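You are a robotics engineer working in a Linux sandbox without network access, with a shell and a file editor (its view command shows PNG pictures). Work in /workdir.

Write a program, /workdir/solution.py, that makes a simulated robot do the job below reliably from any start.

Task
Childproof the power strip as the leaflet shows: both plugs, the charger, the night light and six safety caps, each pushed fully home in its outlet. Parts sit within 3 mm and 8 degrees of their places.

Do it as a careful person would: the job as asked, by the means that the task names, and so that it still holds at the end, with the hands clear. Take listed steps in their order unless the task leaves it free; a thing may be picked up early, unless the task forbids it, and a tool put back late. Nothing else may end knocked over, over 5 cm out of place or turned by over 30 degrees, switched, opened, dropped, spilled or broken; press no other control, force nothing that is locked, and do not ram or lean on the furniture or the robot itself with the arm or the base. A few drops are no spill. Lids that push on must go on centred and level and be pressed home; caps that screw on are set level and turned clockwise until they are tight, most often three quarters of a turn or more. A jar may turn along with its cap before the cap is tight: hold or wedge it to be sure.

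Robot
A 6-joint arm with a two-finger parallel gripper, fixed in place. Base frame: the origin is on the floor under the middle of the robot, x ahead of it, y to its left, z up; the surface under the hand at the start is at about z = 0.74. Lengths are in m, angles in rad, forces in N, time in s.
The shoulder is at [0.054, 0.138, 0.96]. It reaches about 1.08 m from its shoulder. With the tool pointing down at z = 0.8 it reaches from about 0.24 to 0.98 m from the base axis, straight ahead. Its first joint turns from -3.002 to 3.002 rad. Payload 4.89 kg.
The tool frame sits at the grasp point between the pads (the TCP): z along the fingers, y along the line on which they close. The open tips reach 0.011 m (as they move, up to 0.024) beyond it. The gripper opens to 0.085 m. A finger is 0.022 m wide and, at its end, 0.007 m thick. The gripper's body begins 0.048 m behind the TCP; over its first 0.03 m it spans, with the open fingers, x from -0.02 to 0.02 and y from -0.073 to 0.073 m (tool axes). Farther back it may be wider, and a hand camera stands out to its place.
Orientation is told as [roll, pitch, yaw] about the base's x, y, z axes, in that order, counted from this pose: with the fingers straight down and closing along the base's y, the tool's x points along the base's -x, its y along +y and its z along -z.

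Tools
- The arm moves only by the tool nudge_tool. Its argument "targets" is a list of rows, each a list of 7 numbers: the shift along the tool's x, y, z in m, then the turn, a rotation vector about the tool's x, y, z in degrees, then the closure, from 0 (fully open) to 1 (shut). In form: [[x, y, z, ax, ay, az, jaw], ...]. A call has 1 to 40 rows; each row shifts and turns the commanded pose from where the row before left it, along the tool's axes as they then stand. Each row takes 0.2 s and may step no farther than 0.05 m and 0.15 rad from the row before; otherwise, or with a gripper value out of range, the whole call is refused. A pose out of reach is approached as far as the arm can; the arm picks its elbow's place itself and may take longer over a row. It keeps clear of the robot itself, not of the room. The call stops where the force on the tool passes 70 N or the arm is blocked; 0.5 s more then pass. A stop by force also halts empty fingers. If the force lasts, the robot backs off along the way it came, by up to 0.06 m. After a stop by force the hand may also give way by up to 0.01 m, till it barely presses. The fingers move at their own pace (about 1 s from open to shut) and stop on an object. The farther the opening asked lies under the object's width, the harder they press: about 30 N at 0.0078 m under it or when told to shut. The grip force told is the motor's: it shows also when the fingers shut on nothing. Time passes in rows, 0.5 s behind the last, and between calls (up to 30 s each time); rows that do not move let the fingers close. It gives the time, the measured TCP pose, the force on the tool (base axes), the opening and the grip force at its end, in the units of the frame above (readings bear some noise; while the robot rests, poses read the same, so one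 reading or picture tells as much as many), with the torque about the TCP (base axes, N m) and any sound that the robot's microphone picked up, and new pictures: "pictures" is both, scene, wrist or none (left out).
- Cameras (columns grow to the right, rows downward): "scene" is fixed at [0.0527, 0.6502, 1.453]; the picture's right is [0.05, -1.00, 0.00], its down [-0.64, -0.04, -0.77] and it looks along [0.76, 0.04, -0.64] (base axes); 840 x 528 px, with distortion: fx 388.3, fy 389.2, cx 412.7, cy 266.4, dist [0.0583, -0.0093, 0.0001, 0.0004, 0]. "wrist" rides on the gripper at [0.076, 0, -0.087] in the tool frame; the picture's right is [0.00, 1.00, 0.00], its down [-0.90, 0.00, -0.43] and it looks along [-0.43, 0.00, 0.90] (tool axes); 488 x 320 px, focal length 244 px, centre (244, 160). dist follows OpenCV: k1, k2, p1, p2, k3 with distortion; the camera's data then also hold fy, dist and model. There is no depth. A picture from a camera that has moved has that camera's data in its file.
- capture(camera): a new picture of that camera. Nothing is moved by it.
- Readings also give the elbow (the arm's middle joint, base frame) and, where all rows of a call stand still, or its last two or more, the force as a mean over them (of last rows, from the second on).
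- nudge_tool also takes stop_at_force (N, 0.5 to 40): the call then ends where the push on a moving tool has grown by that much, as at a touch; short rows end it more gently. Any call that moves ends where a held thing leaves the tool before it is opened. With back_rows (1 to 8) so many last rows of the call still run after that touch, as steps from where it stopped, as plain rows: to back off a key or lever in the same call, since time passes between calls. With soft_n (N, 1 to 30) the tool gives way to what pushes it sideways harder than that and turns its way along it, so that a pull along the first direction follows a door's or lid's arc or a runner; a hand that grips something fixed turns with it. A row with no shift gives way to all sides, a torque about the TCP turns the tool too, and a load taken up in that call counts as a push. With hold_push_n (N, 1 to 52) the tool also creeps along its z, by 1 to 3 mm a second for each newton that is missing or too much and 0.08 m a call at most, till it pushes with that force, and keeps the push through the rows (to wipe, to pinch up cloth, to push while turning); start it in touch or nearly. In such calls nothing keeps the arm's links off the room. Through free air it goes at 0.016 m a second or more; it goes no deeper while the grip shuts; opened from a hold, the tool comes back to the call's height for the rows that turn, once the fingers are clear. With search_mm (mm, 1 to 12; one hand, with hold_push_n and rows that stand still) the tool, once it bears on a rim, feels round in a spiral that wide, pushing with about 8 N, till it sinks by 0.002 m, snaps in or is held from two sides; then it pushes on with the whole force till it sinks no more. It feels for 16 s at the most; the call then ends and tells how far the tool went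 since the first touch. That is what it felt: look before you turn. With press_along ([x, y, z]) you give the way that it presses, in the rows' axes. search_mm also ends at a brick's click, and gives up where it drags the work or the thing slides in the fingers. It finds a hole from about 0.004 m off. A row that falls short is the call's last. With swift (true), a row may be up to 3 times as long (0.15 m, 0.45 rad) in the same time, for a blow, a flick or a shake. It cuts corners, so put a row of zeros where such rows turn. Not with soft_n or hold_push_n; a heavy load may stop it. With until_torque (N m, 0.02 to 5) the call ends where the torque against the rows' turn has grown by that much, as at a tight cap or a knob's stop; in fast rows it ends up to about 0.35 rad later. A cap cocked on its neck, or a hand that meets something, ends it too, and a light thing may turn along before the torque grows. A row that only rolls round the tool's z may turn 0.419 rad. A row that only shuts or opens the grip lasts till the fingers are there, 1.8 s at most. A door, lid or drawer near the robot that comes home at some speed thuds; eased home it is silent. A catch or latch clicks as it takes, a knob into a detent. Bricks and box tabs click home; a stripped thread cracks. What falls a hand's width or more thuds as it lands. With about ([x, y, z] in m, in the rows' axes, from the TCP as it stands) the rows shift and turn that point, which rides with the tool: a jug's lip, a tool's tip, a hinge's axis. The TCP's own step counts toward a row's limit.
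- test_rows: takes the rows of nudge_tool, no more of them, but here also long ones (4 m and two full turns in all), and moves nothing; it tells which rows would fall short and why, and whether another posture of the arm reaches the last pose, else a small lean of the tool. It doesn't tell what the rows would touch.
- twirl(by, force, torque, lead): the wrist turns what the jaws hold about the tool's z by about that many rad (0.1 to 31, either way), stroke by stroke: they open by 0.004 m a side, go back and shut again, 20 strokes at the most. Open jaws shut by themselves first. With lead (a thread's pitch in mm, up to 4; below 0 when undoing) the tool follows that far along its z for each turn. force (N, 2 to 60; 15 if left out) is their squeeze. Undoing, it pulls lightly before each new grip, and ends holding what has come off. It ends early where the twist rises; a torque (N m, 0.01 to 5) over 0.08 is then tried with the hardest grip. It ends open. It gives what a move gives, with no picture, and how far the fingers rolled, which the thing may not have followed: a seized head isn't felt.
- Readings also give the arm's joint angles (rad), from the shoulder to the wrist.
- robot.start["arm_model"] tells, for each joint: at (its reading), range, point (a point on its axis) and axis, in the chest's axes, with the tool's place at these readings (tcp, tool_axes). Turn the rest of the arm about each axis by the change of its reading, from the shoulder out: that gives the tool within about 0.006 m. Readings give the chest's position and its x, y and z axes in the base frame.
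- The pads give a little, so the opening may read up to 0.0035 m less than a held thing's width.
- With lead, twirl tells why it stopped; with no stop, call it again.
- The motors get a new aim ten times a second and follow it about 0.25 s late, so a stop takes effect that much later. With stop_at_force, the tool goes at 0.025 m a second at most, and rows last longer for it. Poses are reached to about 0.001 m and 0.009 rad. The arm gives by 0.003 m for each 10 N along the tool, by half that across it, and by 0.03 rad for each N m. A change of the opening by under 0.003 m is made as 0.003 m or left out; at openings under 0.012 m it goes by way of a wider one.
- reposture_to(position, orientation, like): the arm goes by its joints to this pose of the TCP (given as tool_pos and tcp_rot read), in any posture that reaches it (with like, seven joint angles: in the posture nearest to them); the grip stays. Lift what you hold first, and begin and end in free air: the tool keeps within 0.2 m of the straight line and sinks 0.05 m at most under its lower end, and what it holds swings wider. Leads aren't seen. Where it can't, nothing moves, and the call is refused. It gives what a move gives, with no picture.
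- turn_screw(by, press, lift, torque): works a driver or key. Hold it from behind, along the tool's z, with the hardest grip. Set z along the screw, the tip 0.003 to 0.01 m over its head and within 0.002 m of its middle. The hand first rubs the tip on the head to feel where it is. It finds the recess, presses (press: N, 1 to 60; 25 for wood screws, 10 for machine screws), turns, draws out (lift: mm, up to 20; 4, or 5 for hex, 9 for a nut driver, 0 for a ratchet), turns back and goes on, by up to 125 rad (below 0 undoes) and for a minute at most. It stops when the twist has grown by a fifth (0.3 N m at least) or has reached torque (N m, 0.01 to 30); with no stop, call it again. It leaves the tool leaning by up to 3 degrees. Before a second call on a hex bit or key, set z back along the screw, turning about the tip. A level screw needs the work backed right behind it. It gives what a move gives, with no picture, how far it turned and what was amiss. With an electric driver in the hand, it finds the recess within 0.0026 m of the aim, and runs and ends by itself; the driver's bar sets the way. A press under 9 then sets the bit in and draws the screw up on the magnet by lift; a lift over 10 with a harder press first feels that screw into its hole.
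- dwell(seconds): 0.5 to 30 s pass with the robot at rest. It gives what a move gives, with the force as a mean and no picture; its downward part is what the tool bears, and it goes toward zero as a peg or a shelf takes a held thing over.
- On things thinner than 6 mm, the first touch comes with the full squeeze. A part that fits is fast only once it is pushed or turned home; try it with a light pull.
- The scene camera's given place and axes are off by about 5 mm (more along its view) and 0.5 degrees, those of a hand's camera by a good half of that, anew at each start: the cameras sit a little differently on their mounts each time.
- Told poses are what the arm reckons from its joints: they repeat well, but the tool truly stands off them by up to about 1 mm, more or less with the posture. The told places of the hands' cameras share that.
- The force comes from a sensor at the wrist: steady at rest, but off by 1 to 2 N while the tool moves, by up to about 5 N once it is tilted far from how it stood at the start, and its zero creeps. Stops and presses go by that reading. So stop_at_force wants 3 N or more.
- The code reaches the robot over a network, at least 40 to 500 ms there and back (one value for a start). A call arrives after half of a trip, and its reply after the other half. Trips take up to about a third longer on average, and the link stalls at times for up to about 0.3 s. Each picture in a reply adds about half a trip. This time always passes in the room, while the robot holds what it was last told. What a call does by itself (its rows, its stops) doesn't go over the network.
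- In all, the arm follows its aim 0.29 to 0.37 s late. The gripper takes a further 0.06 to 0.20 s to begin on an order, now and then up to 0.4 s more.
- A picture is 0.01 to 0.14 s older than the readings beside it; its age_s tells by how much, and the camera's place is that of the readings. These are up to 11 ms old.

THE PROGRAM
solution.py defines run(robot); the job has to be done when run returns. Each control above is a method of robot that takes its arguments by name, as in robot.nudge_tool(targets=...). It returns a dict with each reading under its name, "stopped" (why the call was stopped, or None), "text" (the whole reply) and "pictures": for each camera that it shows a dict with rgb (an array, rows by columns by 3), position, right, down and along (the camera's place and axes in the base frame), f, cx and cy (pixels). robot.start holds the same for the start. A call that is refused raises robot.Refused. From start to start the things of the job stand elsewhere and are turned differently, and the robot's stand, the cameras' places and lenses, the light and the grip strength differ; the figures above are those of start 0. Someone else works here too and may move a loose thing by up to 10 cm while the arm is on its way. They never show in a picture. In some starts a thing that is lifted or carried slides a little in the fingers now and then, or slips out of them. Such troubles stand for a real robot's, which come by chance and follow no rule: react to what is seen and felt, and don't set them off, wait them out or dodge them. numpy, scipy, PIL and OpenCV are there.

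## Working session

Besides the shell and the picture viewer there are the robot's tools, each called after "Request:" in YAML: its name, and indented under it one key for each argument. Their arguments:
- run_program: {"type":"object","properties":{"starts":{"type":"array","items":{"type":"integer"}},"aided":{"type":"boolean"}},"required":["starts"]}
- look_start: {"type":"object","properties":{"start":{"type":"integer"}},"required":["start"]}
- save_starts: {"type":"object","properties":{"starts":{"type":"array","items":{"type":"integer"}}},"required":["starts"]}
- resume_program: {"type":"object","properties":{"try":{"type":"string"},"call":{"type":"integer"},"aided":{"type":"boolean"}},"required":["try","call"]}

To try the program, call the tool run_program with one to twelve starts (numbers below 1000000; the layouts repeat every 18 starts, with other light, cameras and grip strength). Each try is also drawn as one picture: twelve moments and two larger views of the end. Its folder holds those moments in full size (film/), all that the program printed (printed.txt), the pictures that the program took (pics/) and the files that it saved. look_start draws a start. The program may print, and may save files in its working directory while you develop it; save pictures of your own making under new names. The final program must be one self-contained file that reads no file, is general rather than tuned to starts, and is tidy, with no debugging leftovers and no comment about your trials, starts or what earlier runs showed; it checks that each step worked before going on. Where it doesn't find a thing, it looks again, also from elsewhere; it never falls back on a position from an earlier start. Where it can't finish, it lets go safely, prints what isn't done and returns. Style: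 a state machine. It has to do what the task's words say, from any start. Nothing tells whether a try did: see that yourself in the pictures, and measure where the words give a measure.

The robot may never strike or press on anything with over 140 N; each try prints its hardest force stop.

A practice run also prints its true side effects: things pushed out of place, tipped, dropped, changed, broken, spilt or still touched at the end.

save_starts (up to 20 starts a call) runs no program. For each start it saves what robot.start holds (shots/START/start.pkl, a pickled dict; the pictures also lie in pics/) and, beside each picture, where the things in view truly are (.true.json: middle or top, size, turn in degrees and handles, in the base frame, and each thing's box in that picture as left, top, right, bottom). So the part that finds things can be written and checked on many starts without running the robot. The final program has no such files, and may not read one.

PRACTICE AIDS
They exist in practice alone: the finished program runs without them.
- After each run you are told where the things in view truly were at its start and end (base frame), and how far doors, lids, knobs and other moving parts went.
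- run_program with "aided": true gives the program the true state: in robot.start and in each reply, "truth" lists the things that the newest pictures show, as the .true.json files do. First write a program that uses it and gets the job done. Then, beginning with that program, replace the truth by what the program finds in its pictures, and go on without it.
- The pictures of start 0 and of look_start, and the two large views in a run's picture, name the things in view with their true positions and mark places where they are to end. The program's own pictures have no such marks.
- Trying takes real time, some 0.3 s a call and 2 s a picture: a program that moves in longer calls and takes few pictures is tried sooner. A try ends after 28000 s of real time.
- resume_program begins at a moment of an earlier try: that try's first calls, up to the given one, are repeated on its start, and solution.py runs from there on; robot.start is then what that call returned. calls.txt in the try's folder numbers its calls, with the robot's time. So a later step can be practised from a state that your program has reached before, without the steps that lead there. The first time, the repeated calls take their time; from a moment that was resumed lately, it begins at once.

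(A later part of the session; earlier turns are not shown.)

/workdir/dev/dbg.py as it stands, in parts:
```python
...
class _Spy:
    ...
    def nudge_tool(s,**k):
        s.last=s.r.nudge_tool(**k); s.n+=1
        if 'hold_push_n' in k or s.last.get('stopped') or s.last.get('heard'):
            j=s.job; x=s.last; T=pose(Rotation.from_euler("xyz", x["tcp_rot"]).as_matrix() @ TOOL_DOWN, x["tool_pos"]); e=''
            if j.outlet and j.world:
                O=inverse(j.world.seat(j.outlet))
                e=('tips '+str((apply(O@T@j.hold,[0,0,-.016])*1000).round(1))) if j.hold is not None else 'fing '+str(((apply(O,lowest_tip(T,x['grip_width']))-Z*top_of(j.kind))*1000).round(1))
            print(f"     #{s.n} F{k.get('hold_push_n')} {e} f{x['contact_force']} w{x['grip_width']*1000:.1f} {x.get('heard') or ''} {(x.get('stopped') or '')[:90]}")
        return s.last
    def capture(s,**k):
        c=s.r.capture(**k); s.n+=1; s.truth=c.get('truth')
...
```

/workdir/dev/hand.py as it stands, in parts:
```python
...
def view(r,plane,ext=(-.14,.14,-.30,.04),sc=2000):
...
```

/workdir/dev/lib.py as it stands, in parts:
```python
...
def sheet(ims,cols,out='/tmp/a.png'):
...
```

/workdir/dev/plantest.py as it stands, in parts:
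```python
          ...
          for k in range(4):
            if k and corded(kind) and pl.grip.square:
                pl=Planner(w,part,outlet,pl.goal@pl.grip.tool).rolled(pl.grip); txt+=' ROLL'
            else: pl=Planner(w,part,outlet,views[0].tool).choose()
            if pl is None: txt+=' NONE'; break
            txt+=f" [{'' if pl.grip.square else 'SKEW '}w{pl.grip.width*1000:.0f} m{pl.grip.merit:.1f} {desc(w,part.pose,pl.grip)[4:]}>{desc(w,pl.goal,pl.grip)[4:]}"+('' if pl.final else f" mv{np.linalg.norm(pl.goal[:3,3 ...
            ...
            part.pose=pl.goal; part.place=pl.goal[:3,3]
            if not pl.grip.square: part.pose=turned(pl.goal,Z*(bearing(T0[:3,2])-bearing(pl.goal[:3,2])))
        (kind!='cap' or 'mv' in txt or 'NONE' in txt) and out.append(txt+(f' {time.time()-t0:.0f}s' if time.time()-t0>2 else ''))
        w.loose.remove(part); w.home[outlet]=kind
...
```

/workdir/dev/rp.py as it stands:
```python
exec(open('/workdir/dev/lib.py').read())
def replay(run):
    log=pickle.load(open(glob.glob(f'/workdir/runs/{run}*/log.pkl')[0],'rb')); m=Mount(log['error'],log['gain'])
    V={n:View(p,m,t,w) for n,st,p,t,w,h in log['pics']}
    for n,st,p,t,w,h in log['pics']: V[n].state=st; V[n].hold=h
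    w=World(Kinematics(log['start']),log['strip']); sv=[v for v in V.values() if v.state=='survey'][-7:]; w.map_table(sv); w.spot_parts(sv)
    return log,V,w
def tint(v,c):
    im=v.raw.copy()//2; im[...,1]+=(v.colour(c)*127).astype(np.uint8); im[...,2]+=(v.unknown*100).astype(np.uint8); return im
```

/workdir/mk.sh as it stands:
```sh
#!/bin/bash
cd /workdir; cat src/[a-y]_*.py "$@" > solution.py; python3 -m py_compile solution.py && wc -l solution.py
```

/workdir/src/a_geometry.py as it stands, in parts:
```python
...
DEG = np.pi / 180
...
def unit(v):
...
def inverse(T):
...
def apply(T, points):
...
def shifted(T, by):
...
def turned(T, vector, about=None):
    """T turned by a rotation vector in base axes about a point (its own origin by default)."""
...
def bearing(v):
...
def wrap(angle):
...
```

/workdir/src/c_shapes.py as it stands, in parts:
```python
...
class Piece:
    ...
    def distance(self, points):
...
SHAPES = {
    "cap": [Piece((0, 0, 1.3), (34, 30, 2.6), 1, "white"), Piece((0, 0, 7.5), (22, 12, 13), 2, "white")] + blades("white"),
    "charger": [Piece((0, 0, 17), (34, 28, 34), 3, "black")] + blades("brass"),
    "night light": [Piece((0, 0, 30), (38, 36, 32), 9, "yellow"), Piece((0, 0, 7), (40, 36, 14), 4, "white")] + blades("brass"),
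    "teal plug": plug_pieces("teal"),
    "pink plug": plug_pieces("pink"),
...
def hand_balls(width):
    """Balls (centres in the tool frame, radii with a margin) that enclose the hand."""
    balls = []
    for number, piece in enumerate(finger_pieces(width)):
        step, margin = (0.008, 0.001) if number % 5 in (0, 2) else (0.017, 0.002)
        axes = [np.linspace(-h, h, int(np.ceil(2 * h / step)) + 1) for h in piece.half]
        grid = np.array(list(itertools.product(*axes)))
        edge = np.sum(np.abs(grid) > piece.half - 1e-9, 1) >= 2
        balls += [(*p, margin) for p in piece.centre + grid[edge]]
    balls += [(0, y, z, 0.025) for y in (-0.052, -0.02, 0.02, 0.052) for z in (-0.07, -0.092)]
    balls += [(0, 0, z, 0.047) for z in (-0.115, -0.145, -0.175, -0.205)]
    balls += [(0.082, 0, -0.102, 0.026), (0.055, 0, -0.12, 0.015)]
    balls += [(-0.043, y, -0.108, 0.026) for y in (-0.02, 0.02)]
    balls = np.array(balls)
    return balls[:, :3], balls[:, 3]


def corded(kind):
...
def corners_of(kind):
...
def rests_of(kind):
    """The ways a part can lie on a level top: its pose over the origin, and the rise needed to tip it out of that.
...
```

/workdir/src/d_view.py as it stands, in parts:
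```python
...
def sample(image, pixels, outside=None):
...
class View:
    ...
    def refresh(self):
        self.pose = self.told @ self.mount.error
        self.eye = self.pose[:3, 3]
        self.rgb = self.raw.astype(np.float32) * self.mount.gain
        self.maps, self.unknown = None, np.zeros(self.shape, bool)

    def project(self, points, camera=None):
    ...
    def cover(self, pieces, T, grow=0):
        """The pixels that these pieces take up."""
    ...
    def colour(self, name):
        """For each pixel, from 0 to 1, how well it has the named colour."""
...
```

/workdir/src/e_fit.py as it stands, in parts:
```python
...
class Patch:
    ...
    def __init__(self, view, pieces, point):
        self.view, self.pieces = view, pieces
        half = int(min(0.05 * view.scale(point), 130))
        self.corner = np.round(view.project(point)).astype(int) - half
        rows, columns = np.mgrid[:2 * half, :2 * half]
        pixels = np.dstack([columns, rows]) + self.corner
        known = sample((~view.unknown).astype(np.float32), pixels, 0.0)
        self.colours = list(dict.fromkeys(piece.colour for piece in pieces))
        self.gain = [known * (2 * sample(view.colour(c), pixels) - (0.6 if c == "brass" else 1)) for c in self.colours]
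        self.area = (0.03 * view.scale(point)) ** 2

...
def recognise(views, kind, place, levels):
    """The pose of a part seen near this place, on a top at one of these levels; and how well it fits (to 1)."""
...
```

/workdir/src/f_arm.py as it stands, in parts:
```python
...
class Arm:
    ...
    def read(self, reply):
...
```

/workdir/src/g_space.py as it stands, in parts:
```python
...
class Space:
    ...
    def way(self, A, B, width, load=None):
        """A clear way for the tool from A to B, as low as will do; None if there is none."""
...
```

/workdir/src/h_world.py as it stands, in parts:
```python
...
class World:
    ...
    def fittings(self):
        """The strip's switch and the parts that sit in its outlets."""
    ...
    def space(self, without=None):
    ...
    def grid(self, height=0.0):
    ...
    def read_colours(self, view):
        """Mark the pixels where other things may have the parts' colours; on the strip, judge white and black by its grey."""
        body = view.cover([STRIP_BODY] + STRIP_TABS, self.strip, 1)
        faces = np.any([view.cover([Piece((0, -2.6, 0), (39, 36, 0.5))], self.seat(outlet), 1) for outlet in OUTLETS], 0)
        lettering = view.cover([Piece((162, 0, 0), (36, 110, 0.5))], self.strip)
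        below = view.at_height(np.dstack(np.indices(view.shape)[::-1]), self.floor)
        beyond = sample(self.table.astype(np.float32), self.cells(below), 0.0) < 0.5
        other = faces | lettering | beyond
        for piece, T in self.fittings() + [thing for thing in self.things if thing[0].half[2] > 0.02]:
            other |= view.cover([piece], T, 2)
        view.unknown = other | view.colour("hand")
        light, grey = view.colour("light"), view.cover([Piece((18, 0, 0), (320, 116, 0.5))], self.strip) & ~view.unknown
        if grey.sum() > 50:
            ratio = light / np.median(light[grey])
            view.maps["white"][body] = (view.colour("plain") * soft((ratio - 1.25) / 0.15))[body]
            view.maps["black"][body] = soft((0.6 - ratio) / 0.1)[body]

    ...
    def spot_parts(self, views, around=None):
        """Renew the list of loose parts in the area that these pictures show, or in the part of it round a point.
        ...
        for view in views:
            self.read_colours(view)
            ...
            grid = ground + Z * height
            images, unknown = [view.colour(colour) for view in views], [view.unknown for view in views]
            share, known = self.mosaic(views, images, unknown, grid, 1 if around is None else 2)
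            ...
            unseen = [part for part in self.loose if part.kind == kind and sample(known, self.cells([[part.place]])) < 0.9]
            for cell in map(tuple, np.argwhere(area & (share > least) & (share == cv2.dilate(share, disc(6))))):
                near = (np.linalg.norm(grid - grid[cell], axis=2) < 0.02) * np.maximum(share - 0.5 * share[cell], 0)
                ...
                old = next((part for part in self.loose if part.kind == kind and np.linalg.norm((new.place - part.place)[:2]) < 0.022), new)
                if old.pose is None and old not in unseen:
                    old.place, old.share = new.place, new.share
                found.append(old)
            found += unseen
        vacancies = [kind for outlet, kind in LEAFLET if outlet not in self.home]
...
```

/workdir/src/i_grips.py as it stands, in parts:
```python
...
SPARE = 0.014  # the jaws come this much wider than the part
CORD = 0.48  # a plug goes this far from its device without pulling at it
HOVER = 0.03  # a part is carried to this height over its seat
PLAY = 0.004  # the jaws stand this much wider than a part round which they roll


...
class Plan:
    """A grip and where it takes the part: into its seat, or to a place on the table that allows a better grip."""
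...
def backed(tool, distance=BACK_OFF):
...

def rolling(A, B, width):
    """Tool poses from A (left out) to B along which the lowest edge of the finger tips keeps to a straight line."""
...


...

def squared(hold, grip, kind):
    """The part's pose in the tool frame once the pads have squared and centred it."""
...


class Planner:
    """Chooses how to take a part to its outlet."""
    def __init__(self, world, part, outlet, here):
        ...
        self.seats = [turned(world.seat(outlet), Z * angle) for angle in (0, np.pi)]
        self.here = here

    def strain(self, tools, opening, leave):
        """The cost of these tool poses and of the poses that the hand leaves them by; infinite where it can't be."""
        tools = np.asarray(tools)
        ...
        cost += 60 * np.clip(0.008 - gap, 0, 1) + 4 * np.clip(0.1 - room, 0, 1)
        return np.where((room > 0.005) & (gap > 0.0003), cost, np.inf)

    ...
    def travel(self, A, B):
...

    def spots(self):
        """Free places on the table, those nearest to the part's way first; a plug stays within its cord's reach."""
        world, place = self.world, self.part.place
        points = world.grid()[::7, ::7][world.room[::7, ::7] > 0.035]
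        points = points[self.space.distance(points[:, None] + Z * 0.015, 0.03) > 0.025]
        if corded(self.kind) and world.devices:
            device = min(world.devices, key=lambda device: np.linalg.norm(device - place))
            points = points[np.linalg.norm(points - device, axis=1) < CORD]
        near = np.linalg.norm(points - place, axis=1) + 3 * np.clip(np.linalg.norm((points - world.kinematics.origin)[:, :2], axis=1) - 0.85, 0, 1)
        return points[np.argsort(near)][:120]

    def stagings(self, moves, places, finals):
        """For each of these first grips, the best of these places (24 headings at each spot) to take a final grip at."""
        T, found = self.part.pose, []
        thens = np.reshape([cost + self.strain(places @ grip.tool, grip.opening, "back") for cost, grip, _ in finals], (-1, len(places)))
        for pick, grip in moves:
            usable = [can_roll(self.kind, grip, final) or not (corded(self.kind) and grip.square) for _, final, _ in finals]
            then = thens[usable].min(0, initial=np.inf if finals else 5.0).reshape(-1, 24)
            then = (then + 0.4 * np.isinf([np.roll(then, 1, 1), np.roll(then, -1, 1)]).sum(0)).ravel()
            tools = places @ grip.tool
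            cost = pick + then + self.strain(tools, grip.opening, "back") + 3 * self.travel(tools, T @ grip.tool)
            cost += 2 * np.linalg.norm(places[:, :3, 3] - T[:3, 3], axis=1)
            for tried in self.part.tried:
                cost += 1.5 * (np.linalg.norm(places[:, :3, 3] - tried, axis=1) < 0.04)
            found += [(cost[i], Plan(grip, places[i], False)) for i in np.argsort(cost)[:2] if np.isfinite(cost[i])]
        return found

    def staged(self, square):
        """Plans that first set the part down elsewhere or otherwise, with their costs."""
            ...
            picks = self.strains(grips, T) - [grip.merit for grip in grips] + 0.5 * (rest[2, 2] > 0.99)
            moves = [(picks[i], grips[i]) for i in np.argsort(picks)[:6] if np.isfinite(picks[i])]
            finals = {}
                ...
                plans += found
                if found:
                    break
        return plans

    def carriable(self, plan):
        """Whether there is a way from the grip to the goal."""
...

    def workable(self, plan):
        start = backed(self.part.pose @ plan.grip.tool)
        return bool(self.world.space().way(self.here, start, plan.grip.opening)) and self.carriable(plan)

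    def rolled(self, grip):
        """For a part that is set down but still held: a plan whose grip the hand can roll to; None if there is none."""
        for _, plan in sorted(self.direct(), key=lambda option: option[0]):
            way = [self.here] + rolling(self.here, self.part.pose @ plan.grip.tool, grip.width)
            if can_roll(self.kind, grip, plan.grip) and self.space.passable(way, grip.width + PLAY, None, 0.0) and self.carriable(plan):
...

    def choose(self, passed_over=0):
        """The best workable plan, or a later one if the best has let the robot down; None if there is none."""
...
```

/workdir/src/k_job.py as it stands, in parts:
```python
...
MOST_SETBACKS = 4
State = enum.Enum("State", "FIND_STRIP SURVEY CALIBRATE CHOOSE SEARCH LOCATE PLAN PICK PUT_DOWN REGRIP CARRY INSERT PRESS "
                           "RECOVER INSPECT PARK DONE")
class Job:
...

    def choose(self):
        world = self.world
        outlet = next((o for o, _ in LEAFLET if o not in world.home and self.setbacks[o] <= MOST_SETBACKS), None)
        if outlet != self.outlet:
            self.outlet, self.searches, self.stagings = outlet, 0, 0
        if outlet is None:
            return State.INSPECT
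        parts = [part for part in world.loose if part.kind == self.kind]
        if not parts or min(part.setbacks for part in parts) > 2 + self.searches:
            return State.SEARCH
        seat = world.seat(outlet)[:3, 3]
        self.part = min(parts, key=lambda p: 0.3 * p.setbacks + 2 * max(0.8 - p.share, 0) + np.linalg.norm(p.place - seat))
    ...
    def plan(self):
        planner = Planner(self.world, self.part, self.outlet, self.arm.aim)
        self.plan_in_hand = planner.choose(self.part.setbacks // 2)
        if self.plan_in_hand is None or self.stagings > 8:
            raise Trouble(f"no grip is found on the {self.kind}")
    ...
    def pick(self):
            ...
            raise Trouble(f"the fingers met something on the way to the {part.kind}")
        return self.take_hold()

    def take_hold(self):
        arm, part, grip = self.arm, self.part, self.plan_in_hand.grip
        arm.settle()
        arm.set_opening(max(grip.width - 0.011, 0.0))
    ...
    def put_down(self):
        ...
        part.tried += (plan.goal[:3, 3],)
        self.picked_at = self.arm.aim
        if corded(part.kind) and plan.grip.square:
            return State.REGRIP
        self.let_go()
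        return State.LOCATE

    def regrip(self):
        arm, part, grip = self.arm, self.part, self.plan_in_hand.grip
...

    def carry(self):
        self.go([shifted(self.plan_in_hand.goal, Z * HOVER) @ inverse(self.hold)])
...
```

View /tmp/a.png

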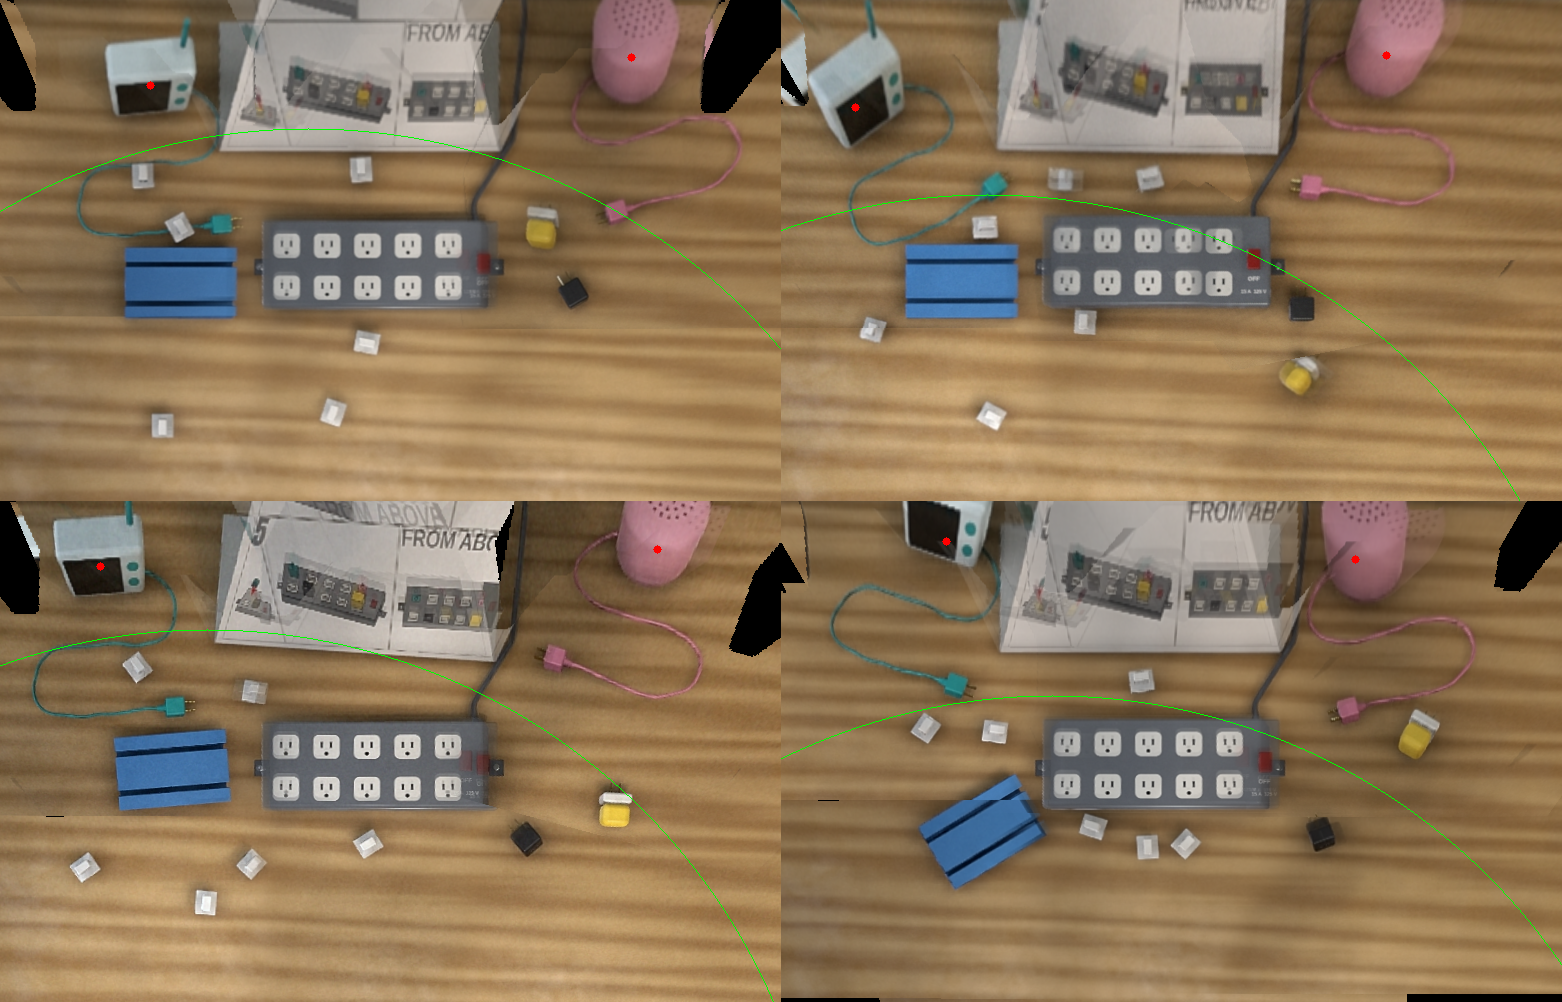

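```bash
cd /workdir
python3 - <<'E'
p='/workdir/src/i_grips.py'; s=open(p).read()
s=s.replace('''PLAY = 0.004  # the jaws stand this much wider than a part round which they roll
''','')
s=s.replace("CORD = 0.48  # a plug goes this far from its device without pulling at it\n","CORD = 0.52  # a plug goes this far from its device without pulling at it\nBEND = 55 * DEG  # a cord that is bent farther than this turns its plug once it is let go\n")
s=s[:s.index("def rolling(")]+s[s.index("def squared(hold"):]
old=s[s.index("    def carriable(self"):s.index("    def choose(self")]
new='''    def workable(self, plan):
        """Whether there are ways to the grip and on to the goal."""
        grip, start = plan.grip, self.part.pose @ plan.grip.tool
        load = apply(inverse(grip.tool), corners_of(self.kind))
        return bool(self.world.space().way(self.here, backed(start), grip.opening)
                    and self.space.way(start, shifted(plan.goal, Z * HOVER) @ grip.tool, grip.width, load))

'''
s=s.replace(old,new)
old=s[s.index("    def spots(self"):s.index("    def staged(self")]
new='''    def spots(self):
        """Free places on the table, the nearest first; a plug stays within its cord's reach."""
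        world = self.world
        points = world.grid()[::7, ::7][world.room[::7, ::7] > 0.035]
        points = points[self.space.distance(points[:, None] + Z * 0.015, 0.03) > 0.025]
        if self.device is not None:
            points = points[np.linalg.norm(points - self.device, axis=1) < CORD]
        radius = np.linalg.norm((points - world.kinematics.origin)[:, :2], axis=1)
        return points[np.argsort(np.linalg.norm(points - self.part.place, axis=1) + 3 * np.clip(radius - 0.85, 0, 1))][:144]

    def stagings(self, moves, places, finals):
        """For each of these first grips, the best of these places (24 headings at each spot) to take a final grip at."""
        T, found, points = self.part.pose, [], places[:, :3, 3]
        then = np.min([cost + self.strain(places @ grip.tool, grip.opening, "back") for cost, grip, _ in finals]
                      or [np.full(len(places), 2.0)], 0).reshape(-1, 24)
        then = (then + 0.4 * np.isinf([np.roll(then, 1, 1), np.roll(then, -1, 1)]).sum(0)).ravel()
        then += 2 * np.linalg.norm(points - T[:3, 3], axis=1)
        for tried in self.part.tried:
            then += 1.5 * (np.linalg.norm(points - tried, axis=1) < 0.04)
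        if self.device is not None:
            then += 5 * np.clip(np.arccos(np.sum(unit(self.device - points) * places[:, :3, 2], 1)) - BEND, 0, 3)
        for pick, grip in moves:
            tools = places @ grip.tool
            cost = pick + then + self.strain(tools, grip.opening, "back") + 3 * self.travel(tools, T @ grip.tool)
            found += [(cost[i], Plan(grip, places[i], False)) for i in np.argsort(cost)[:2] if np.isfinite(cost[i])]
        return found

'''
s=s.replace(old,new)
s=s.replace('''                if found:
                    break
''','''                if found and self.device is None:
                    break
''')
s=s.replace('''        self.here = here
''','''        self.here = here
        devices = world.devices if corded(part.kind) else []
        self.device = min(devices, key=lambda device: np.linalg.norm(device - self.seats[0][:3, 3]), default=None)
''')
s=s.replace("np.argsort(picks)[:6]","np.argsort(picks)[:4]")
open(p,'w').write(s)

p='/workdir/src/k_job.py'; s=open(p).read()
s=s.replace("PUT_DOWN REGRIP CARRY","PUT_DOWN CARRY")
s=s[:s.index("    def regrip(self):")]+s[s.index("    def carry(self):"):]
s=s.replace('''        self.picked_at = self.arm.aim
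        if corded(part.kind) and plan.grip.square:
            return State.REGRIP
''','')
s=s.replace('''        return self.take_hold()

    def take_hold(self):
        arm, part, grip = self.arm, self.part, self.plan_in_hand.grip
''','')
open(p,'w').write(s)

p='/workdir/dev/plantest.py'; s=open(p).read()
s=s.replace('''            if k and corded(kind) and pl.grip.square:
                pl=Planner(w,part,outlet,pl.goal@pl.grip.tool).rolled(pl.grip); txt+=' ROLL'
            else: pl=Planner(w,part,outlet,views[0].tool).choose()
''','''            PL=Planner(w,part,outlet,views[0].tool); pl=PL.choose()
''').replace('''
            if not pl.grip.square: part.pose=turned(pl.goal,Z*(bearing(T0[:3,2])-bearing(pl.goal[:3,2])))''','''
            if corded(kind): txt+=f"(bend {np.degrees(wrap(bearing(pl.goal[:3,2])-bearing(PL.device-part.place))):.0f} d{np.linalg.norm(PL.device-part.place):.2f})"''').replace("(kind!='cap' or","('plug' in kind or")
open(p,'w').write(s)
E
(python3 dev/plantest.py 0 1 2 3 4 5 6 7 8 > /tmp/p1.txt 2>&1 & python3 dev/plantest.py 9 10 11 12 13 14 15 16 17 > /tmp/p2.txt 2>&1; wait); cat /tmp/p1.txt /tmp/p2.txt
```

```text
0 pi [w26 m0.7 40>40 mv0.30](bend 53 d0.50) [w26 m0.2 60>30] te [SKEW w26 m-0.2 25>25 mv0.26](bend 55 d0.50) [w26 m0.1 50>40] 3s
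1 pi [w26 m1.0 5>5 mv0.21](bend 50 d0.45) [w26 m0.3 65>25] 2s te [w26 m1.0 5>5 mv0.20](bend 36 d0.44) [w26 m0.1 50>40] 4s
2 pi [SKEW w26 m-0.2 35>35 mv0.26](bend 47 d0.50) [w26 m0.2 60>30] te [w26 m0.1 50>40]
3 pi [SKEW w26 m-1.1 45>45 mv0.28](bend -73 d0.52) [w26 m0.2 60>30] te [w26 m0.1 50>40]
4 pi [SKEW w26 m-0.7 40>40 mv0.29](bend -65 d0.52) [w26 m0.2 60>30] te [SKEW w26 m-0.2 30>30 mv0.25](bend 39 d0.47) [w26 m0.1 50>40] 3s
5 pi [w26 m1.0 0>0 mv0.19](bend 50 d0.39) [w26 m0.3 65>25] 2s te [w26 m1.0 0>0 mv0.24](bend 55 d0.47) [w26 m0.2 55>35] 3s
6 pi [w26 m1.0 10>10 mv0.27](bend -46 d0.50) [w26 m0.2 60>30] 3s te [w26 m1.0 5>5 mv0.28](bend 48 d0.52) [w26 m0.1 50>40] 4s
7 pi [w26 m0.9 20>20 mv0.23](bend 54 d0.45) [w26 m0.2 60>30] 2s te [w26 m1.0 0>0 mv0.13](bend 56 d0.29) [w26 m0.1 50>40] 4s
8 pi [w26 m0.8 30>30 mv0.29](bend 53 d0.49) [w26 m0.2 60>30] 2s te [w26 m1.0 0>0 mv0.25](bend 52 d0.51) [w26 m0.6 60>30] 3s
9 pi [w26 m0.7 35>35 mv0.27](bend 54 d0.50) [w26 m0.2 60>30] te [w26 m0.8 25>25 mv0.26](bend -41 d0.44) [w26 m0.2 55>35] 2s
10 pi [w26 m1.0 15>15 mv0.26](bend 42 d0.48) [w26 m0.2 60>30] te [w26 m0.6 60>30]
11 pi [w26 m1.0 0>0 mv0.22](bend -51 d0.45) [w26 m0.2 60>30] 3s te [w26 m1.0 0>0 mv0.17](bend 47 d0.28) [w26 m0.2 55>35] 4s
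12 pi [w26 m1.0 5>5 mv0.23](bend -52 d0.47) [w26 m0.2 60>30] 2s te [w26 m0.1 50>40]
13 pi [SKEW w26 m-0.2 30>30 mv0.30](bend 58 d0.51) [w26 m0.2 60>30] te [w26 m0.6 50>40]
14 pi [SKEW w26 m-1.3 30>30 mv0.33](bend 46 d0.51) [w26 m0.2 60>30] te [w26 m0.2 55>35]
15 pi [w26 m1.0 15>15 mv0.30](bend -51 d0.53) [w26 m0.3 65>25] 2s te [w26 m1.0 0>0 mv0.28](bend 55 d0.51) [w26 m0.1 50>40] 2s
16 pi [w26 m0.8 25>25 mv0.30](bend 54 d0.45) [w26 m0.2 60>30] te [w26 m0.1 50>40]
17 pi [w26 m1.0 0>0 mv0.27](bend -47 d0.50) [w26 m0.3 65>25] 3s te [w26 m0.6 60>30]
```

```bash
cd /workdir && sed -i 's/d{np.linalg.norm(PL.device-part.place):.2f})"/d{np.linalg.norm(PL.device-part.place):.2f} uv{apply(inverse(w.strip),part.place)[:2].round(2)} bl{np.degrees(bearing(-pl.goal[:3,2]))+45:.0f})"/' dev/plantest.py; (python3 dev/plantest.py 0 3 4 6 > /tmp/p1.txt 2>&1 & python3 dev/plantest.py 9 11 15 17 > /tmp/p2.txt 2>&1; wait); cat /tmp/p1.txt /tmp/p2.txt
```

```text
0 pi [w26 m0.7 40>40 mv0.30](bend 53 d0.50 uv[ 0.39 -0.19] bl-30) [w26 m0.2 60>30] te [SKEW w26 m-0.2 25>25 mv0.26](bend 55 d0.50 uv[-0.14 -0.13] bl-15) [w26 m0.1 50>40] 3s
3 pi [SKEW w26 m-1.1 45>45 mv0.28](bend -73 d0.52 uv[ 0.08 -0.12] bl165) [w26 m0.2 60>30] te [w26 m0.1 50>40]
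4 pi [SKEW w26 m-0.7 40>40 mv0.29](bend -65 d0.52 uv[ 0.08 -0.12] bl165) [w26 m0.2 60>30] te [SKEW w26 m-0.2 30>30 mv0.25](bend 39 d0.47 uv[-0.17 -0.1 ] bl-30) [w26 m0.1 50>40] 3s
6 pi [w26 m1.0 10>10 mv0.27](bend -46 d0.50 uv[ 0.11 -0.16] bl195) [w26 m0.2 60>30] 3s te [w26 m1.0 5>5 mv0.28](bend 48 d0.52 uv[-0.11 -0.13] bl-15) [w26 m0.1 50>40] 3s
9 pi [w26 m0.7 35>35 mv0.27](bend 54 d0.50 uv[ 0.36 -0.19] bl-30) [w26 m0.2 60>30] te [w26 m0.8 25>25 mv0.26](bend -41 d0.44 uv[-0.45 -0.08] bl210) [w26 m0.2 55>35] 3s
11 pi [w26 m1.0 0>0 mv0.22](bend -51 d0.45 uv[ 0.14 -0.12] bl180) [w26 m0.2 60>30] 3s te [w26 m1.0 0>0 mv0.17](bend 47 d0.28 uv[-0.11  0.13] bl-0) [w26 m0.2 55>35] 4s
15 pi [w26 m1.0 15>15 mv0.30](bend -51 d0.53 uv[ 0.17 -0.16] bl195) [w26 m0.3 65>25] 2s te [w26 m1.0 0>0 mv0.28](bend 55 d0.51 uv[-0.26 -0.16] bl-30) [w26 m0.1 50>40] 2s
17 pi [w26 m1.0 0>0 mv0.27](bend -47 d0.50 uv[ 0.11 -0.18] bl195) [w26 m0.3 65>25] 3s te [w26 m0.6 60>30]
```

```bash
cd /workdir && python3 - <<'E'
p='/workdir/src/i_grips.py'; s=open(p).read()
s=s.replace('''            then += 5 * np.clip(np.arccos(np.sum(unit(self.device - points) * places[:, :3, 2], 1)) - BEND, 0, 3)
''','''            cord = self.device - points
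            then += 5 * np.clip(np.arccos(np.sum(unit(cord) * places[:, :3, 2], 1)) - BEND, 0, 3)
            then += 1.2 * (self.space.distance(points[:, None] + np.linspace(0, 0.7, 15)[:, None] * cord[:, None]) < 0.005)
''')
open(p,'w').write(s)
E
(python3 dev/plantest.py 0 3 4 6 > /tmp/p1.txt 2>&1 & python3 dev/plantest.py 9 11 15 17 > /tmp/p2.txt 2>&1; wait); cat /tmp/p1.txt /tmp/p2.txt; grep -n "choose\|search" runs/014_start14/detail.txt | cut -c1-140 | head -24;  sed -n 1,22p runs/014_start2/detail.txt | cut -c1-170; grep -n -B4 "fingers met" runs/014_start2/detail.txt | cut -c1-170 | sed -n 6,24p
```

```text
0 pi [w26 m0.7 40>40 mv0.30](bend 53 d0.50 uv[ 0.39 -0.19] bl-30) [w26 m0.2 60>30] te [SKEW w26 m-0.2 25>25 mv0.26](bend 55 d0.50 uv[-0.14 -0.13] bl-15) [w26 m0.1 50>40] 3s
3 pi [SKEW w26 m-1.1 45>45 mv0.28](bend -73 d0.52 uv[ 0.08 -0.12] bl165) [w26 m0.2 60>30] te [w26 m0.1 50>40]
4 pi [SKEW w26 m-0.7 40>40 mv0.27](bend 61 d0.52 uv[ 0.27 -0.22] bl-45) [w26 m0.2 60>30] te [SKEW w26 m-0.2 30>30 mv0.32](bend -53 d0.38 uv[-0.48 -0.02] bl195) [w26 m0.1 50>40] 4s
6 pi [w26 m1.0 10>10 mv0.28](bend -51 d0.52 uv[ 0.14 -0.18] bl195) [w26 m0.2 60>30] 3s te [w26 m1.0 5>5 mv0.30](bend -14 d0.50 uv[-0.36 -0.17] bl-105) [w26 m0.1 50>40] 3s
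9 pi [w26 m0.7 35>35 mv0.27](bend 54 d0.50 uv[ 0.36 -0.19] bl-30) [w26 m0.2 60>30] te [w26 m0.8 25>25 mv0.26](bend -41 d0.44 uv[-0.45 -0.08] bl210) [w26 m0.2 55>35] 3s
11 pi [w26 m1.0 0>0 mv0.22](bend -51 d0.45 uv[ 0.14 -0.12] bl180) [w26 m0.2 60>30] 3s te [w26 m1.0 0>0 mv0.15](bend -52 d0.29 uv[-0.42  0.07] bl195) [w26 m0.2 55>35] 4s
15 pi [w26 m1.0 15>15 mv0.30](bend -51 d0.53 uv[ 0.17 -0.16] bl195) [w26 m0.3 65>25] 2s te [w26 m1.0 0>0 mv0.23](bend -47 d0.31 uv[-0.45  0.07] bl195) [w26 m0.6 60>30] 2s
17 pi [w26 m1.0 0>0 mv0.28](bend -51 d0.52 uv[ 0.14 -0.21] bl195) [w26 m0.3 65>25] 3s te [w26 m0.6 60>30]
8:[53s #27-27 cpu0.0] choose ('back', 1) ('cap', array([0.689, 0.539, 0.759]), 0.93) loose 10
24:[110s #56-56 cpu0.0] choose ('back', 2) ('cap', array([0.657, 0.258, 0.759]), 0.93) loose 9
40:[166s #84-84 cpu0.0] choose ('back', 3) ('cap', array([0.507, 0.363, 0.759]), 0.93) loose 8
56:[221s #113-113 cpu0.0] choose ('front', 0) ('cap', array([0.421, 0.37 , 0.759]), 0.93) loose 7
72:[277s #140-140 cpu0.0] choose ('front', 2) ('cap', array([0.595, 0.684, 0.759]), 0.94) loose 6
88:[336s #169-169 cpu0.0] choose ('front', 3) ('cap', array([0.335, 0.529, 0.759]), 0.92) loose 5
104:[393s #197-197 cpu0.0] choose ('front', 4) ('night light', array([0.944, 0.027, 0.763]), 0.89) loose 4
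120:[452s #224-224 cpu0.0] choose ('front', 1) ('charger', array([0.824, 0.089, 0.756]), 0.9) loose 3
122:[461s #229-229 cpu0.0] choose ('front', 1) ('charger', array([0.824, 0.089, 0.756]), 0.9) loose 2
123:[481s #229-243 cpu0.9] search 
124:[481s #243-243 cpu0.0] choose ('front', 1) ('charger', array([0.829, 0.089, 0.756]), 0.95) loose 3
126:[488s #247-247 cpu0.0] choose ('front', 1) ('charger', array([0.829, 0.089, 0.756]), 0.95) loose 2
127:[513s #247-261 cpu0.9] search 
128:[513s #261-261 cpu0.0] choose ('front', 1) ('charger', array([0.829, 0.089, 0.756]), 0.95) loose 2
129:[534s #261-275 cpu0.9] search 
130:[534s #275-275 cpu0.0] choose ('front', 1) ('charger', array([0.829, 0.088, 0.756]), 0.95) loose 3
132:[541s #279-279 cpu0.0] choose ('front', 1) ('charger', array([0.829, 0.088, 0.756]), 0.95) loose 2
133:[568s #279-293 cpu1.0] search 
134:search: no charger is to be seen
136:[568s #293-293 cpu0.0] choose ('front', 1) ('charger', array([0.829, 0.088, 0.756]), 0.95) loose 2
137:[588s #293-307 cpu0.9] search 
138:[588s #307-307 cpu0.0] choose ('front', 1) ('charger', array([0.829, 0.089, 0.756]), 0.95) loose 3
140:[595s #311-311 cpu0.0] choose ('front', 1) ('charger', array([0.829, 0.089, 0.756]), 0.95) loose 2
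141:[620s #311-325 cpu0.9] search 
[0s #0-0 cpu2.6] find_strip 
   calib [0.7421 0.4782 0.7732] -45.07 0.12 [-0.1 -0.1 -6.7] 0.772
[23s #0-14 cpu2.9] survey 
     #27 FNone  f[0.1, 0.6, 1.2] w0.0  stopped in row 7: force; 
     #28 F5  f[-1.0, 0.1, 4.3] w0.0  
   calib [0.7381 0.4794 0.7723] -45.08 0.25 [ 3.5 -1.4 -6.6] 0.7723
[56s #14-29 cpu1.9] calibrate 
[56s #29-29 cpu0.0] choose ('back', 1) ('cap', array([0.585, 0.565, 0.759]), 0.83) loose 10
   #34 recognise cap n2 share 0.82 at [0.579 0.568 0.753] tilt 54.7 err [ 0.7 -0.5  1.4] yaw 0.6 truetilt 52
[64s #29-34 cpu0.9] locate 
[64s #34-34 cpu0.2] plan final True sq True w22 m0.21 tilt 20>35 to [0.719 0.54  0.772]
     #37 refine pick share 0.85 tips moved 0.9 turn 0.4
     #38 FNone fing [-88.  -75.6 -13.5] f[0.4, 1.1, 1.2] w36.1  stopped in row 4: force; 
[75s #34-38 cpu0.1] pick w36.1 F0.0
pick: the fingers met something on the way to the cap
[75s #38-38 cpu0.0] recover 
[75s #38-38 cpu0.0] choose ('back', 1) ('cap', array([0.567, 0.44 , 0.759]), 0.93) loose 10
   #44 recognise cap n2 share 0.96 at [0.563 0.442 0.757] tilt 0.0 err [0.5 0.8 1. ] yaw 0.1 truetilt 0
[83s #38-44 cpu0.9] locate 
[83s #44-44 cpu0.3] plan final True sq True w12 m0.65 tilt 0>0 to [0.719 0.54  0.772]
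     #47 refine pick share 0.98 tips moved 0.4 turn 0.1
[92s #44-49 cpu0.1] pick w12.0 F23.7
--
100-[353s #179-179 cpu0.2] plan final True sq True w22 m0.21 tilt 20>35 to [0.757 0.419 0.772]
101-     #183 refine pick share 0.88 tips moved 0.9 turn 0.4
102-     #184 FNone fing [-200.   -18.4  -13.7] f[-0.1, 0.8, 1.3] w36.1  stopped in row 4: force; 
103-[365s #179-184 cpu0.1] pick w36.1 F0.0
104:pick: the fingers met something on the way to the cap
--
109-[373s #190-190 cpu0.3] plan final True sq True w22 m0.21 tilt 20>35 to [0.757 0.419 0.772]
110-     #193 refine pick share 0.84 tips moved 0.2 turn 0.3
111-     #194 FNone fing [-201.1  -17.6  -13.8] f[0.6, 0.1, 0.9] w35.6  stopped in row 5: force; 
112-[380s #190-194 cpu0.1] pick w35.6 F0.1
113:pick: the fingers met something on the way to the cap
--
120-[410s #214-214 cpu0.3] plan final True sq True w22 m0.22 tilt 15>40 to [0.757 0.419 0.772]
121-     #217 refine pick share 0.86 tips moved 1.3 turn 1.6
122-     #218 FNone fing [-201.3  -17.3  -14.1] f[0.2, 0.2, 1.9] w35.6  stopped in row 5: force; 
123-[421s #214-218 cpu0.1] pick w35.6 F0.0
124:pick: the fingers met something on the way to the cap
--
```

```bash
cd /workdir && cat > /tmp/t.py <<'E'
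exec(open('/workdir/dev/rp.py').read())
log,V,w=replay('014_start14')
ims=[]
for n in [n for n in V if 224<n<=229]:
    v=V[n]; w.read_colours(v); ims+=[v.raw,tint(v,'black')]
log,V,w=replay('014_start2')
for n in [n for n in V if 29<n<=37][:3]:
    v=V[n]; ims+=[v.raw]
vs=[V[n] for n in V if 29<n<=34]
for v in vs: w.read_colours(v)
T,sh=recognise(vs,'cap',np.array([0.585, 0.565, 0.759]),[w.floor]); print(T)
im=V[37].raw.copy()
for p in SHAPES['cap']:
    for q in V[37].project(apply(T,p.core)): cv2.circle(im,tuple(q.round().astype(int).tolist()),1,(255,0,0),-1)
sheet(ims+[im],4)
print([(np.round(np.degrees(np.arccos(r[2,2]))),r[2,:3].round(2),round(x*1000,2)) for r,x in rests_of('cap')])
print([(p.half*2,T[:3,3]) for p,T in w.things])
E
python3 /tmp/t.py
```

```text
[[ 0.6336 -0.4452  0.6327  0.5793]
 [ 0.7737  0.3667 -0.5167  0.568 ]
 [-0.002   0.8169  0.5768  0.7529]
 [ 0.      0.      0.      1.    ]]
[(np.float64(0.0), array([0., 0., 1.]), np.float64(0.25)), (np.float64(55.0), array([0.  , 0.82, 0.57]), np.float64(0.91)), (np.float64(130.0), array([ 0.  ,  0.77, -0.64]), np.float64(0.59)), (np.float64(180.0), array([ 0.,  0., -1.]), np.float64(0.7)), (np.float64(120.0), array([ 0.87,  0.  , -0.5 ]), np.float64(0.28)), (np.float64(60.0), array([0.87, 0.  , 0.5 ]), np.float64(0.83))]
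[(array([0.432, 0.124, 0.31 ]), array([0.8534, 0.6122, 0.7403])), (array([0.104, 0.16 , 0.021]), array([0.5206, 0.6607, 0.7403])), (array([0.1387, 0.1661, 0.11  ]), array([0.7196, 0.8934, 0.7403])), (array([0.2163, 0.1347, 0.11  ]), array([1.2385, 0.4088, 0.7403]))]
```

View /tmp/a.png

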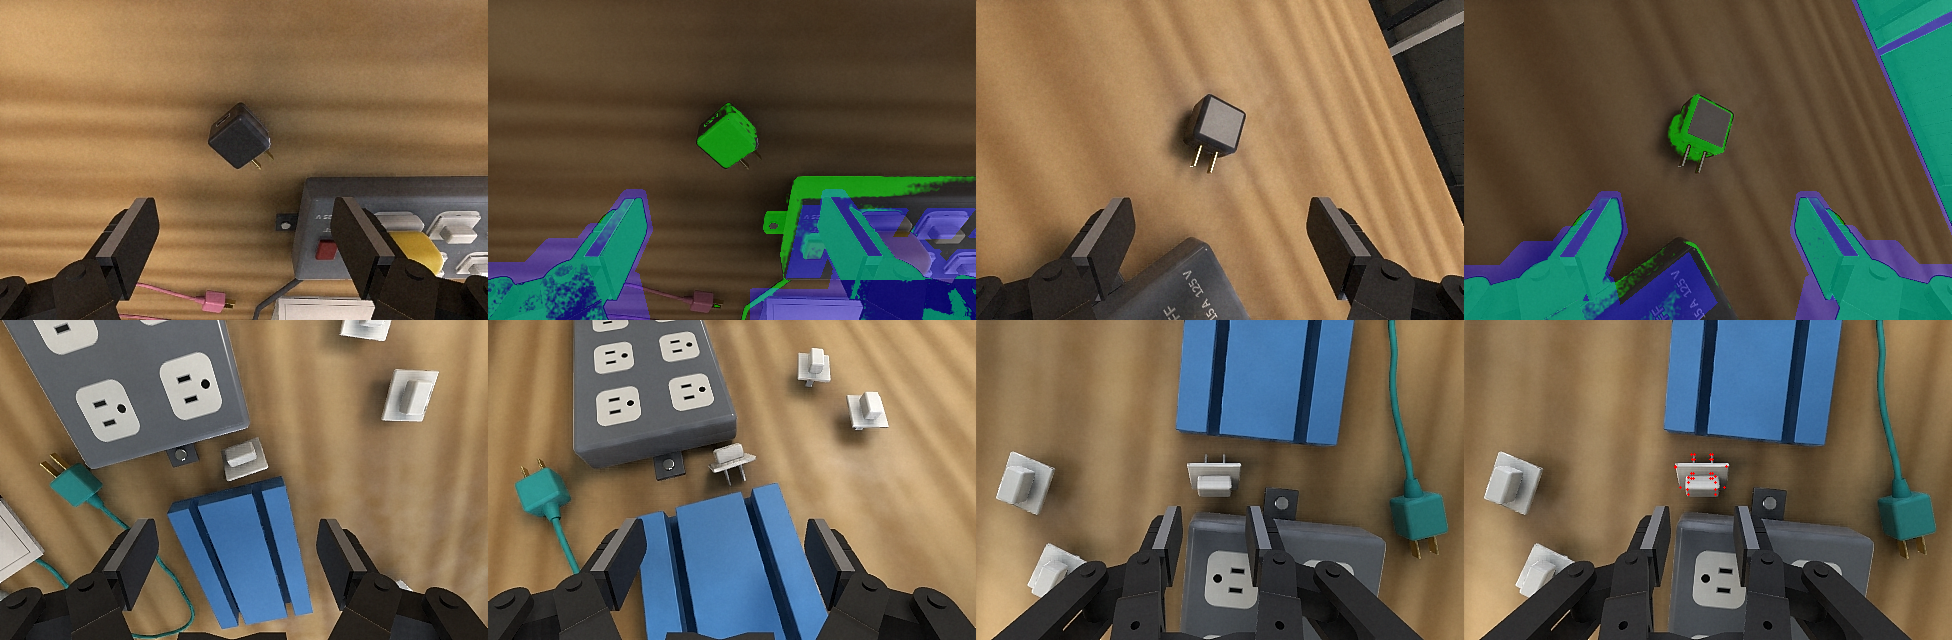

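```bash
cd /workdir
python3 - <<'E'
p='/workdir/src/h_world.py'; s=open(p).read()
old=s[s.index("        other = faces | lettering | beyond"):s.index("        light, grey = view.colour")]
new='''        view.hidden = beyond | view.colour("hand")
        for piece, T in [thing for thing in self.things if thing[0].half[2] > 0.02]:
            view.hidden |= view.cover([piece], T, 2)
        view.unknown = view.hidden | faces | lettering | np.any([view.cover([piece], T, 2) for piece, T in self.fittings()], 0)
'''
s=s.replace(old,new)
s=s.replace("[view.unknown for view in views]","[view.blind(colour) for view in views]")
s=s.replace("(share > least) & (share == cv2","(share > 0.6 * least) & (share == cv2")
s=s.replace('''                if old.pose is None and old not in unseen:
                    old.place, old.share = new.place, new.share
                found.append(old)
''','''                if old.pose is None and old not in unseen:
                    old.place, old.share = new.place, max(new.share, (old.share + new.share) / 2)
                found += [old] * int(old is not new or new.share > least)
''')
open(p,'w').write(s)

p='/workdir/src/d_view.py'; s=open(p).read()
s=s.replace('''        self.maps, self.unknown = None, np.zeros(self.shape, bool)
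''','''        self.maps, self.hidden, self.unknown = None, np.zeros(self.shape, bool), np.zeros(self.shape, bool)

    def blind(self, colour):
        """The pixels where this colour doesn't tell of a loose part."""
        return self.unknown if colour in ("white", "black") else self.hidden
''')
open(p,'w').write(s)

p='/workdir/src/e_fit.py'; s=open(p).read()
s=s.replace('''        known = sample((~view.unknown).astype(np.float32), pixels, 0.0)
''','')
s=s.replace('''        self.gain = [known * (2 * sample(view.colour(c), pixels) - (0.6 if c == "brass" else 1)) for c in self.colours]
''','''        self.gain = [sample(np.float32(~view.blind(c)) * (2 * view.colour(c) - (0.6 if c == "brass" else 1)), pixels, 0.0)
                     for c in self.colours]
''')
open(p,'w').write(s)

p='/workdir/src/c_shapes.py'; s=open(p).read()
s=s.replace("step, margin = (0.008, 0.001) if","step, margin = (0.006, 0.001) if")
open(p,'w').write(s)

p='/workdir/src/i_grips.py'; s=open(p).read()
s=s.replace("        self.here = here\n","        self.here, self.margin = here, 0.0\n")
s=s.replace("(gap > 0.0003), cost","(gap > (self.margin if leave == \"back\" else TIGHT)), cost")
s=s.replace("HOVER = 0.03","TIGHT = 0.0003  # the least gap between the hand and the things round it\nHOVER = 0.03")
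old=s[s.index("    def choose(self"):]
new='''    def choose(self):
        """The best workable plan, or a roomier or later one if the part has let the robot down; None if there is none."""
        setbacks = self.part.setbacks
        for self.margin in (0.002 + 0.001 * min(setbacks, 3), TIGHT):
            for make in (self.direct, lambda: self.staged(True), lambda: self.staged(False)):
                plans = [plan for _, plan in sorted(make(), key=lambda option: option[0])]
                workable = list(itertools.islice(filter(self.workable, plans[:12]), setbacks // 2 + 1))
                if workable:
                    return workable[-1]
        return None
'''
s=s.replace(old,new)
open(p,'w').write(s)
p='/workdir/src/k_job.py'; s=open(p).read()
s=s.replace('''        planner = Planner(self.world, self.part, self.outlet, self.arm.aim)
        self.plan_in_hand = planner.choose(self.part.setbacks // 2)
''','''        self.plan_in_hand = Planner(self.world, self.part, self.outlet, self.arm.aim).choose()
''')
open(p,'w').write(s)
p='/workdir/dev/dbg.py'; s=open(p).read()
s=s.replace('''        return s.last
    def capture''','''            if 'search_mm' in k: print('       ',' | '.join(l for l in x['text'].split('\\n') if not any(l.startswith(w) for w in('time_s','tool_pos','tcp_rot','contact_force','moment','grip','joint','elbow','chest','truth','stopped')))[:260])
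        return s.last
    def capture''')
open(p,'w').write(s)
E
cat dev/maptest.py | head -30; python3 dev/maptest.py $(seq 0 17) 2>&1 | cut -c1-150 | tail -20; ./mk.sh dev/dbg.py
```

```text
exec(open('/workdir/dev/sv.py').read())
ims=[]
NAME={'safety cap':'cap','phone charger':'charger','night light':'night light','baby monitor plug':'teal plug','sound machine plug':'pink plug'}
for s in range(18):
    log,views,strip=survey(s)
    w=World(Kinematics(log['start']),strip); t0=time.time(); w.map_table(views); t1=time.time(); found=w.spot_parts(views); t2=time.time()
    tr={}
    for p,t,wd,trr in log['views']:
        for x in trr or []:
            if 'centre' in x: tr[(x['name'],tuple(x['centre']))]=x
    out=[]
    for sh,p in found:
        d=min([np.linalg.norm(p.place[:2]-np.array(c)[:2]) for (n,c) in tr if NAME.get(n)==p.kind]+[9])
        out.append(f"{p.kind[:2]}{sh:.2f}/{d*1000:.0f}")
    print(s,len(w.things),len(w.walls),''.join(str(d)[0] for d in w.devices),f'{t1-t0:.1f} {t2-t1:.1f}',' '.join(out))
    v=View(log['start']['pictures']['scene'],Mount()) if 0 else views[2 if s%2 else 4]
    im=v.raw.copy()
    for pc,T in w.things:
        m=v.cover([pc],T).astype(np.uint8); im[cv2.morphologyEx(m,cv2.MORPH_GRADIENT,disc(1))>0]=(255,0,0)
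    ims.append(cv2.resize(im,None,fx=.75,fy=.75,interpolation=cv2.INTER_AREA))
sheet(ims,4)
Traceback (most recent call last):
  File "/workdir/dev/maptest.py", line 12, in <module>
    for sh,p in found:
                ^^^^^
TypeError: 'NoneType' object is not iterable
1713 solution.py
```

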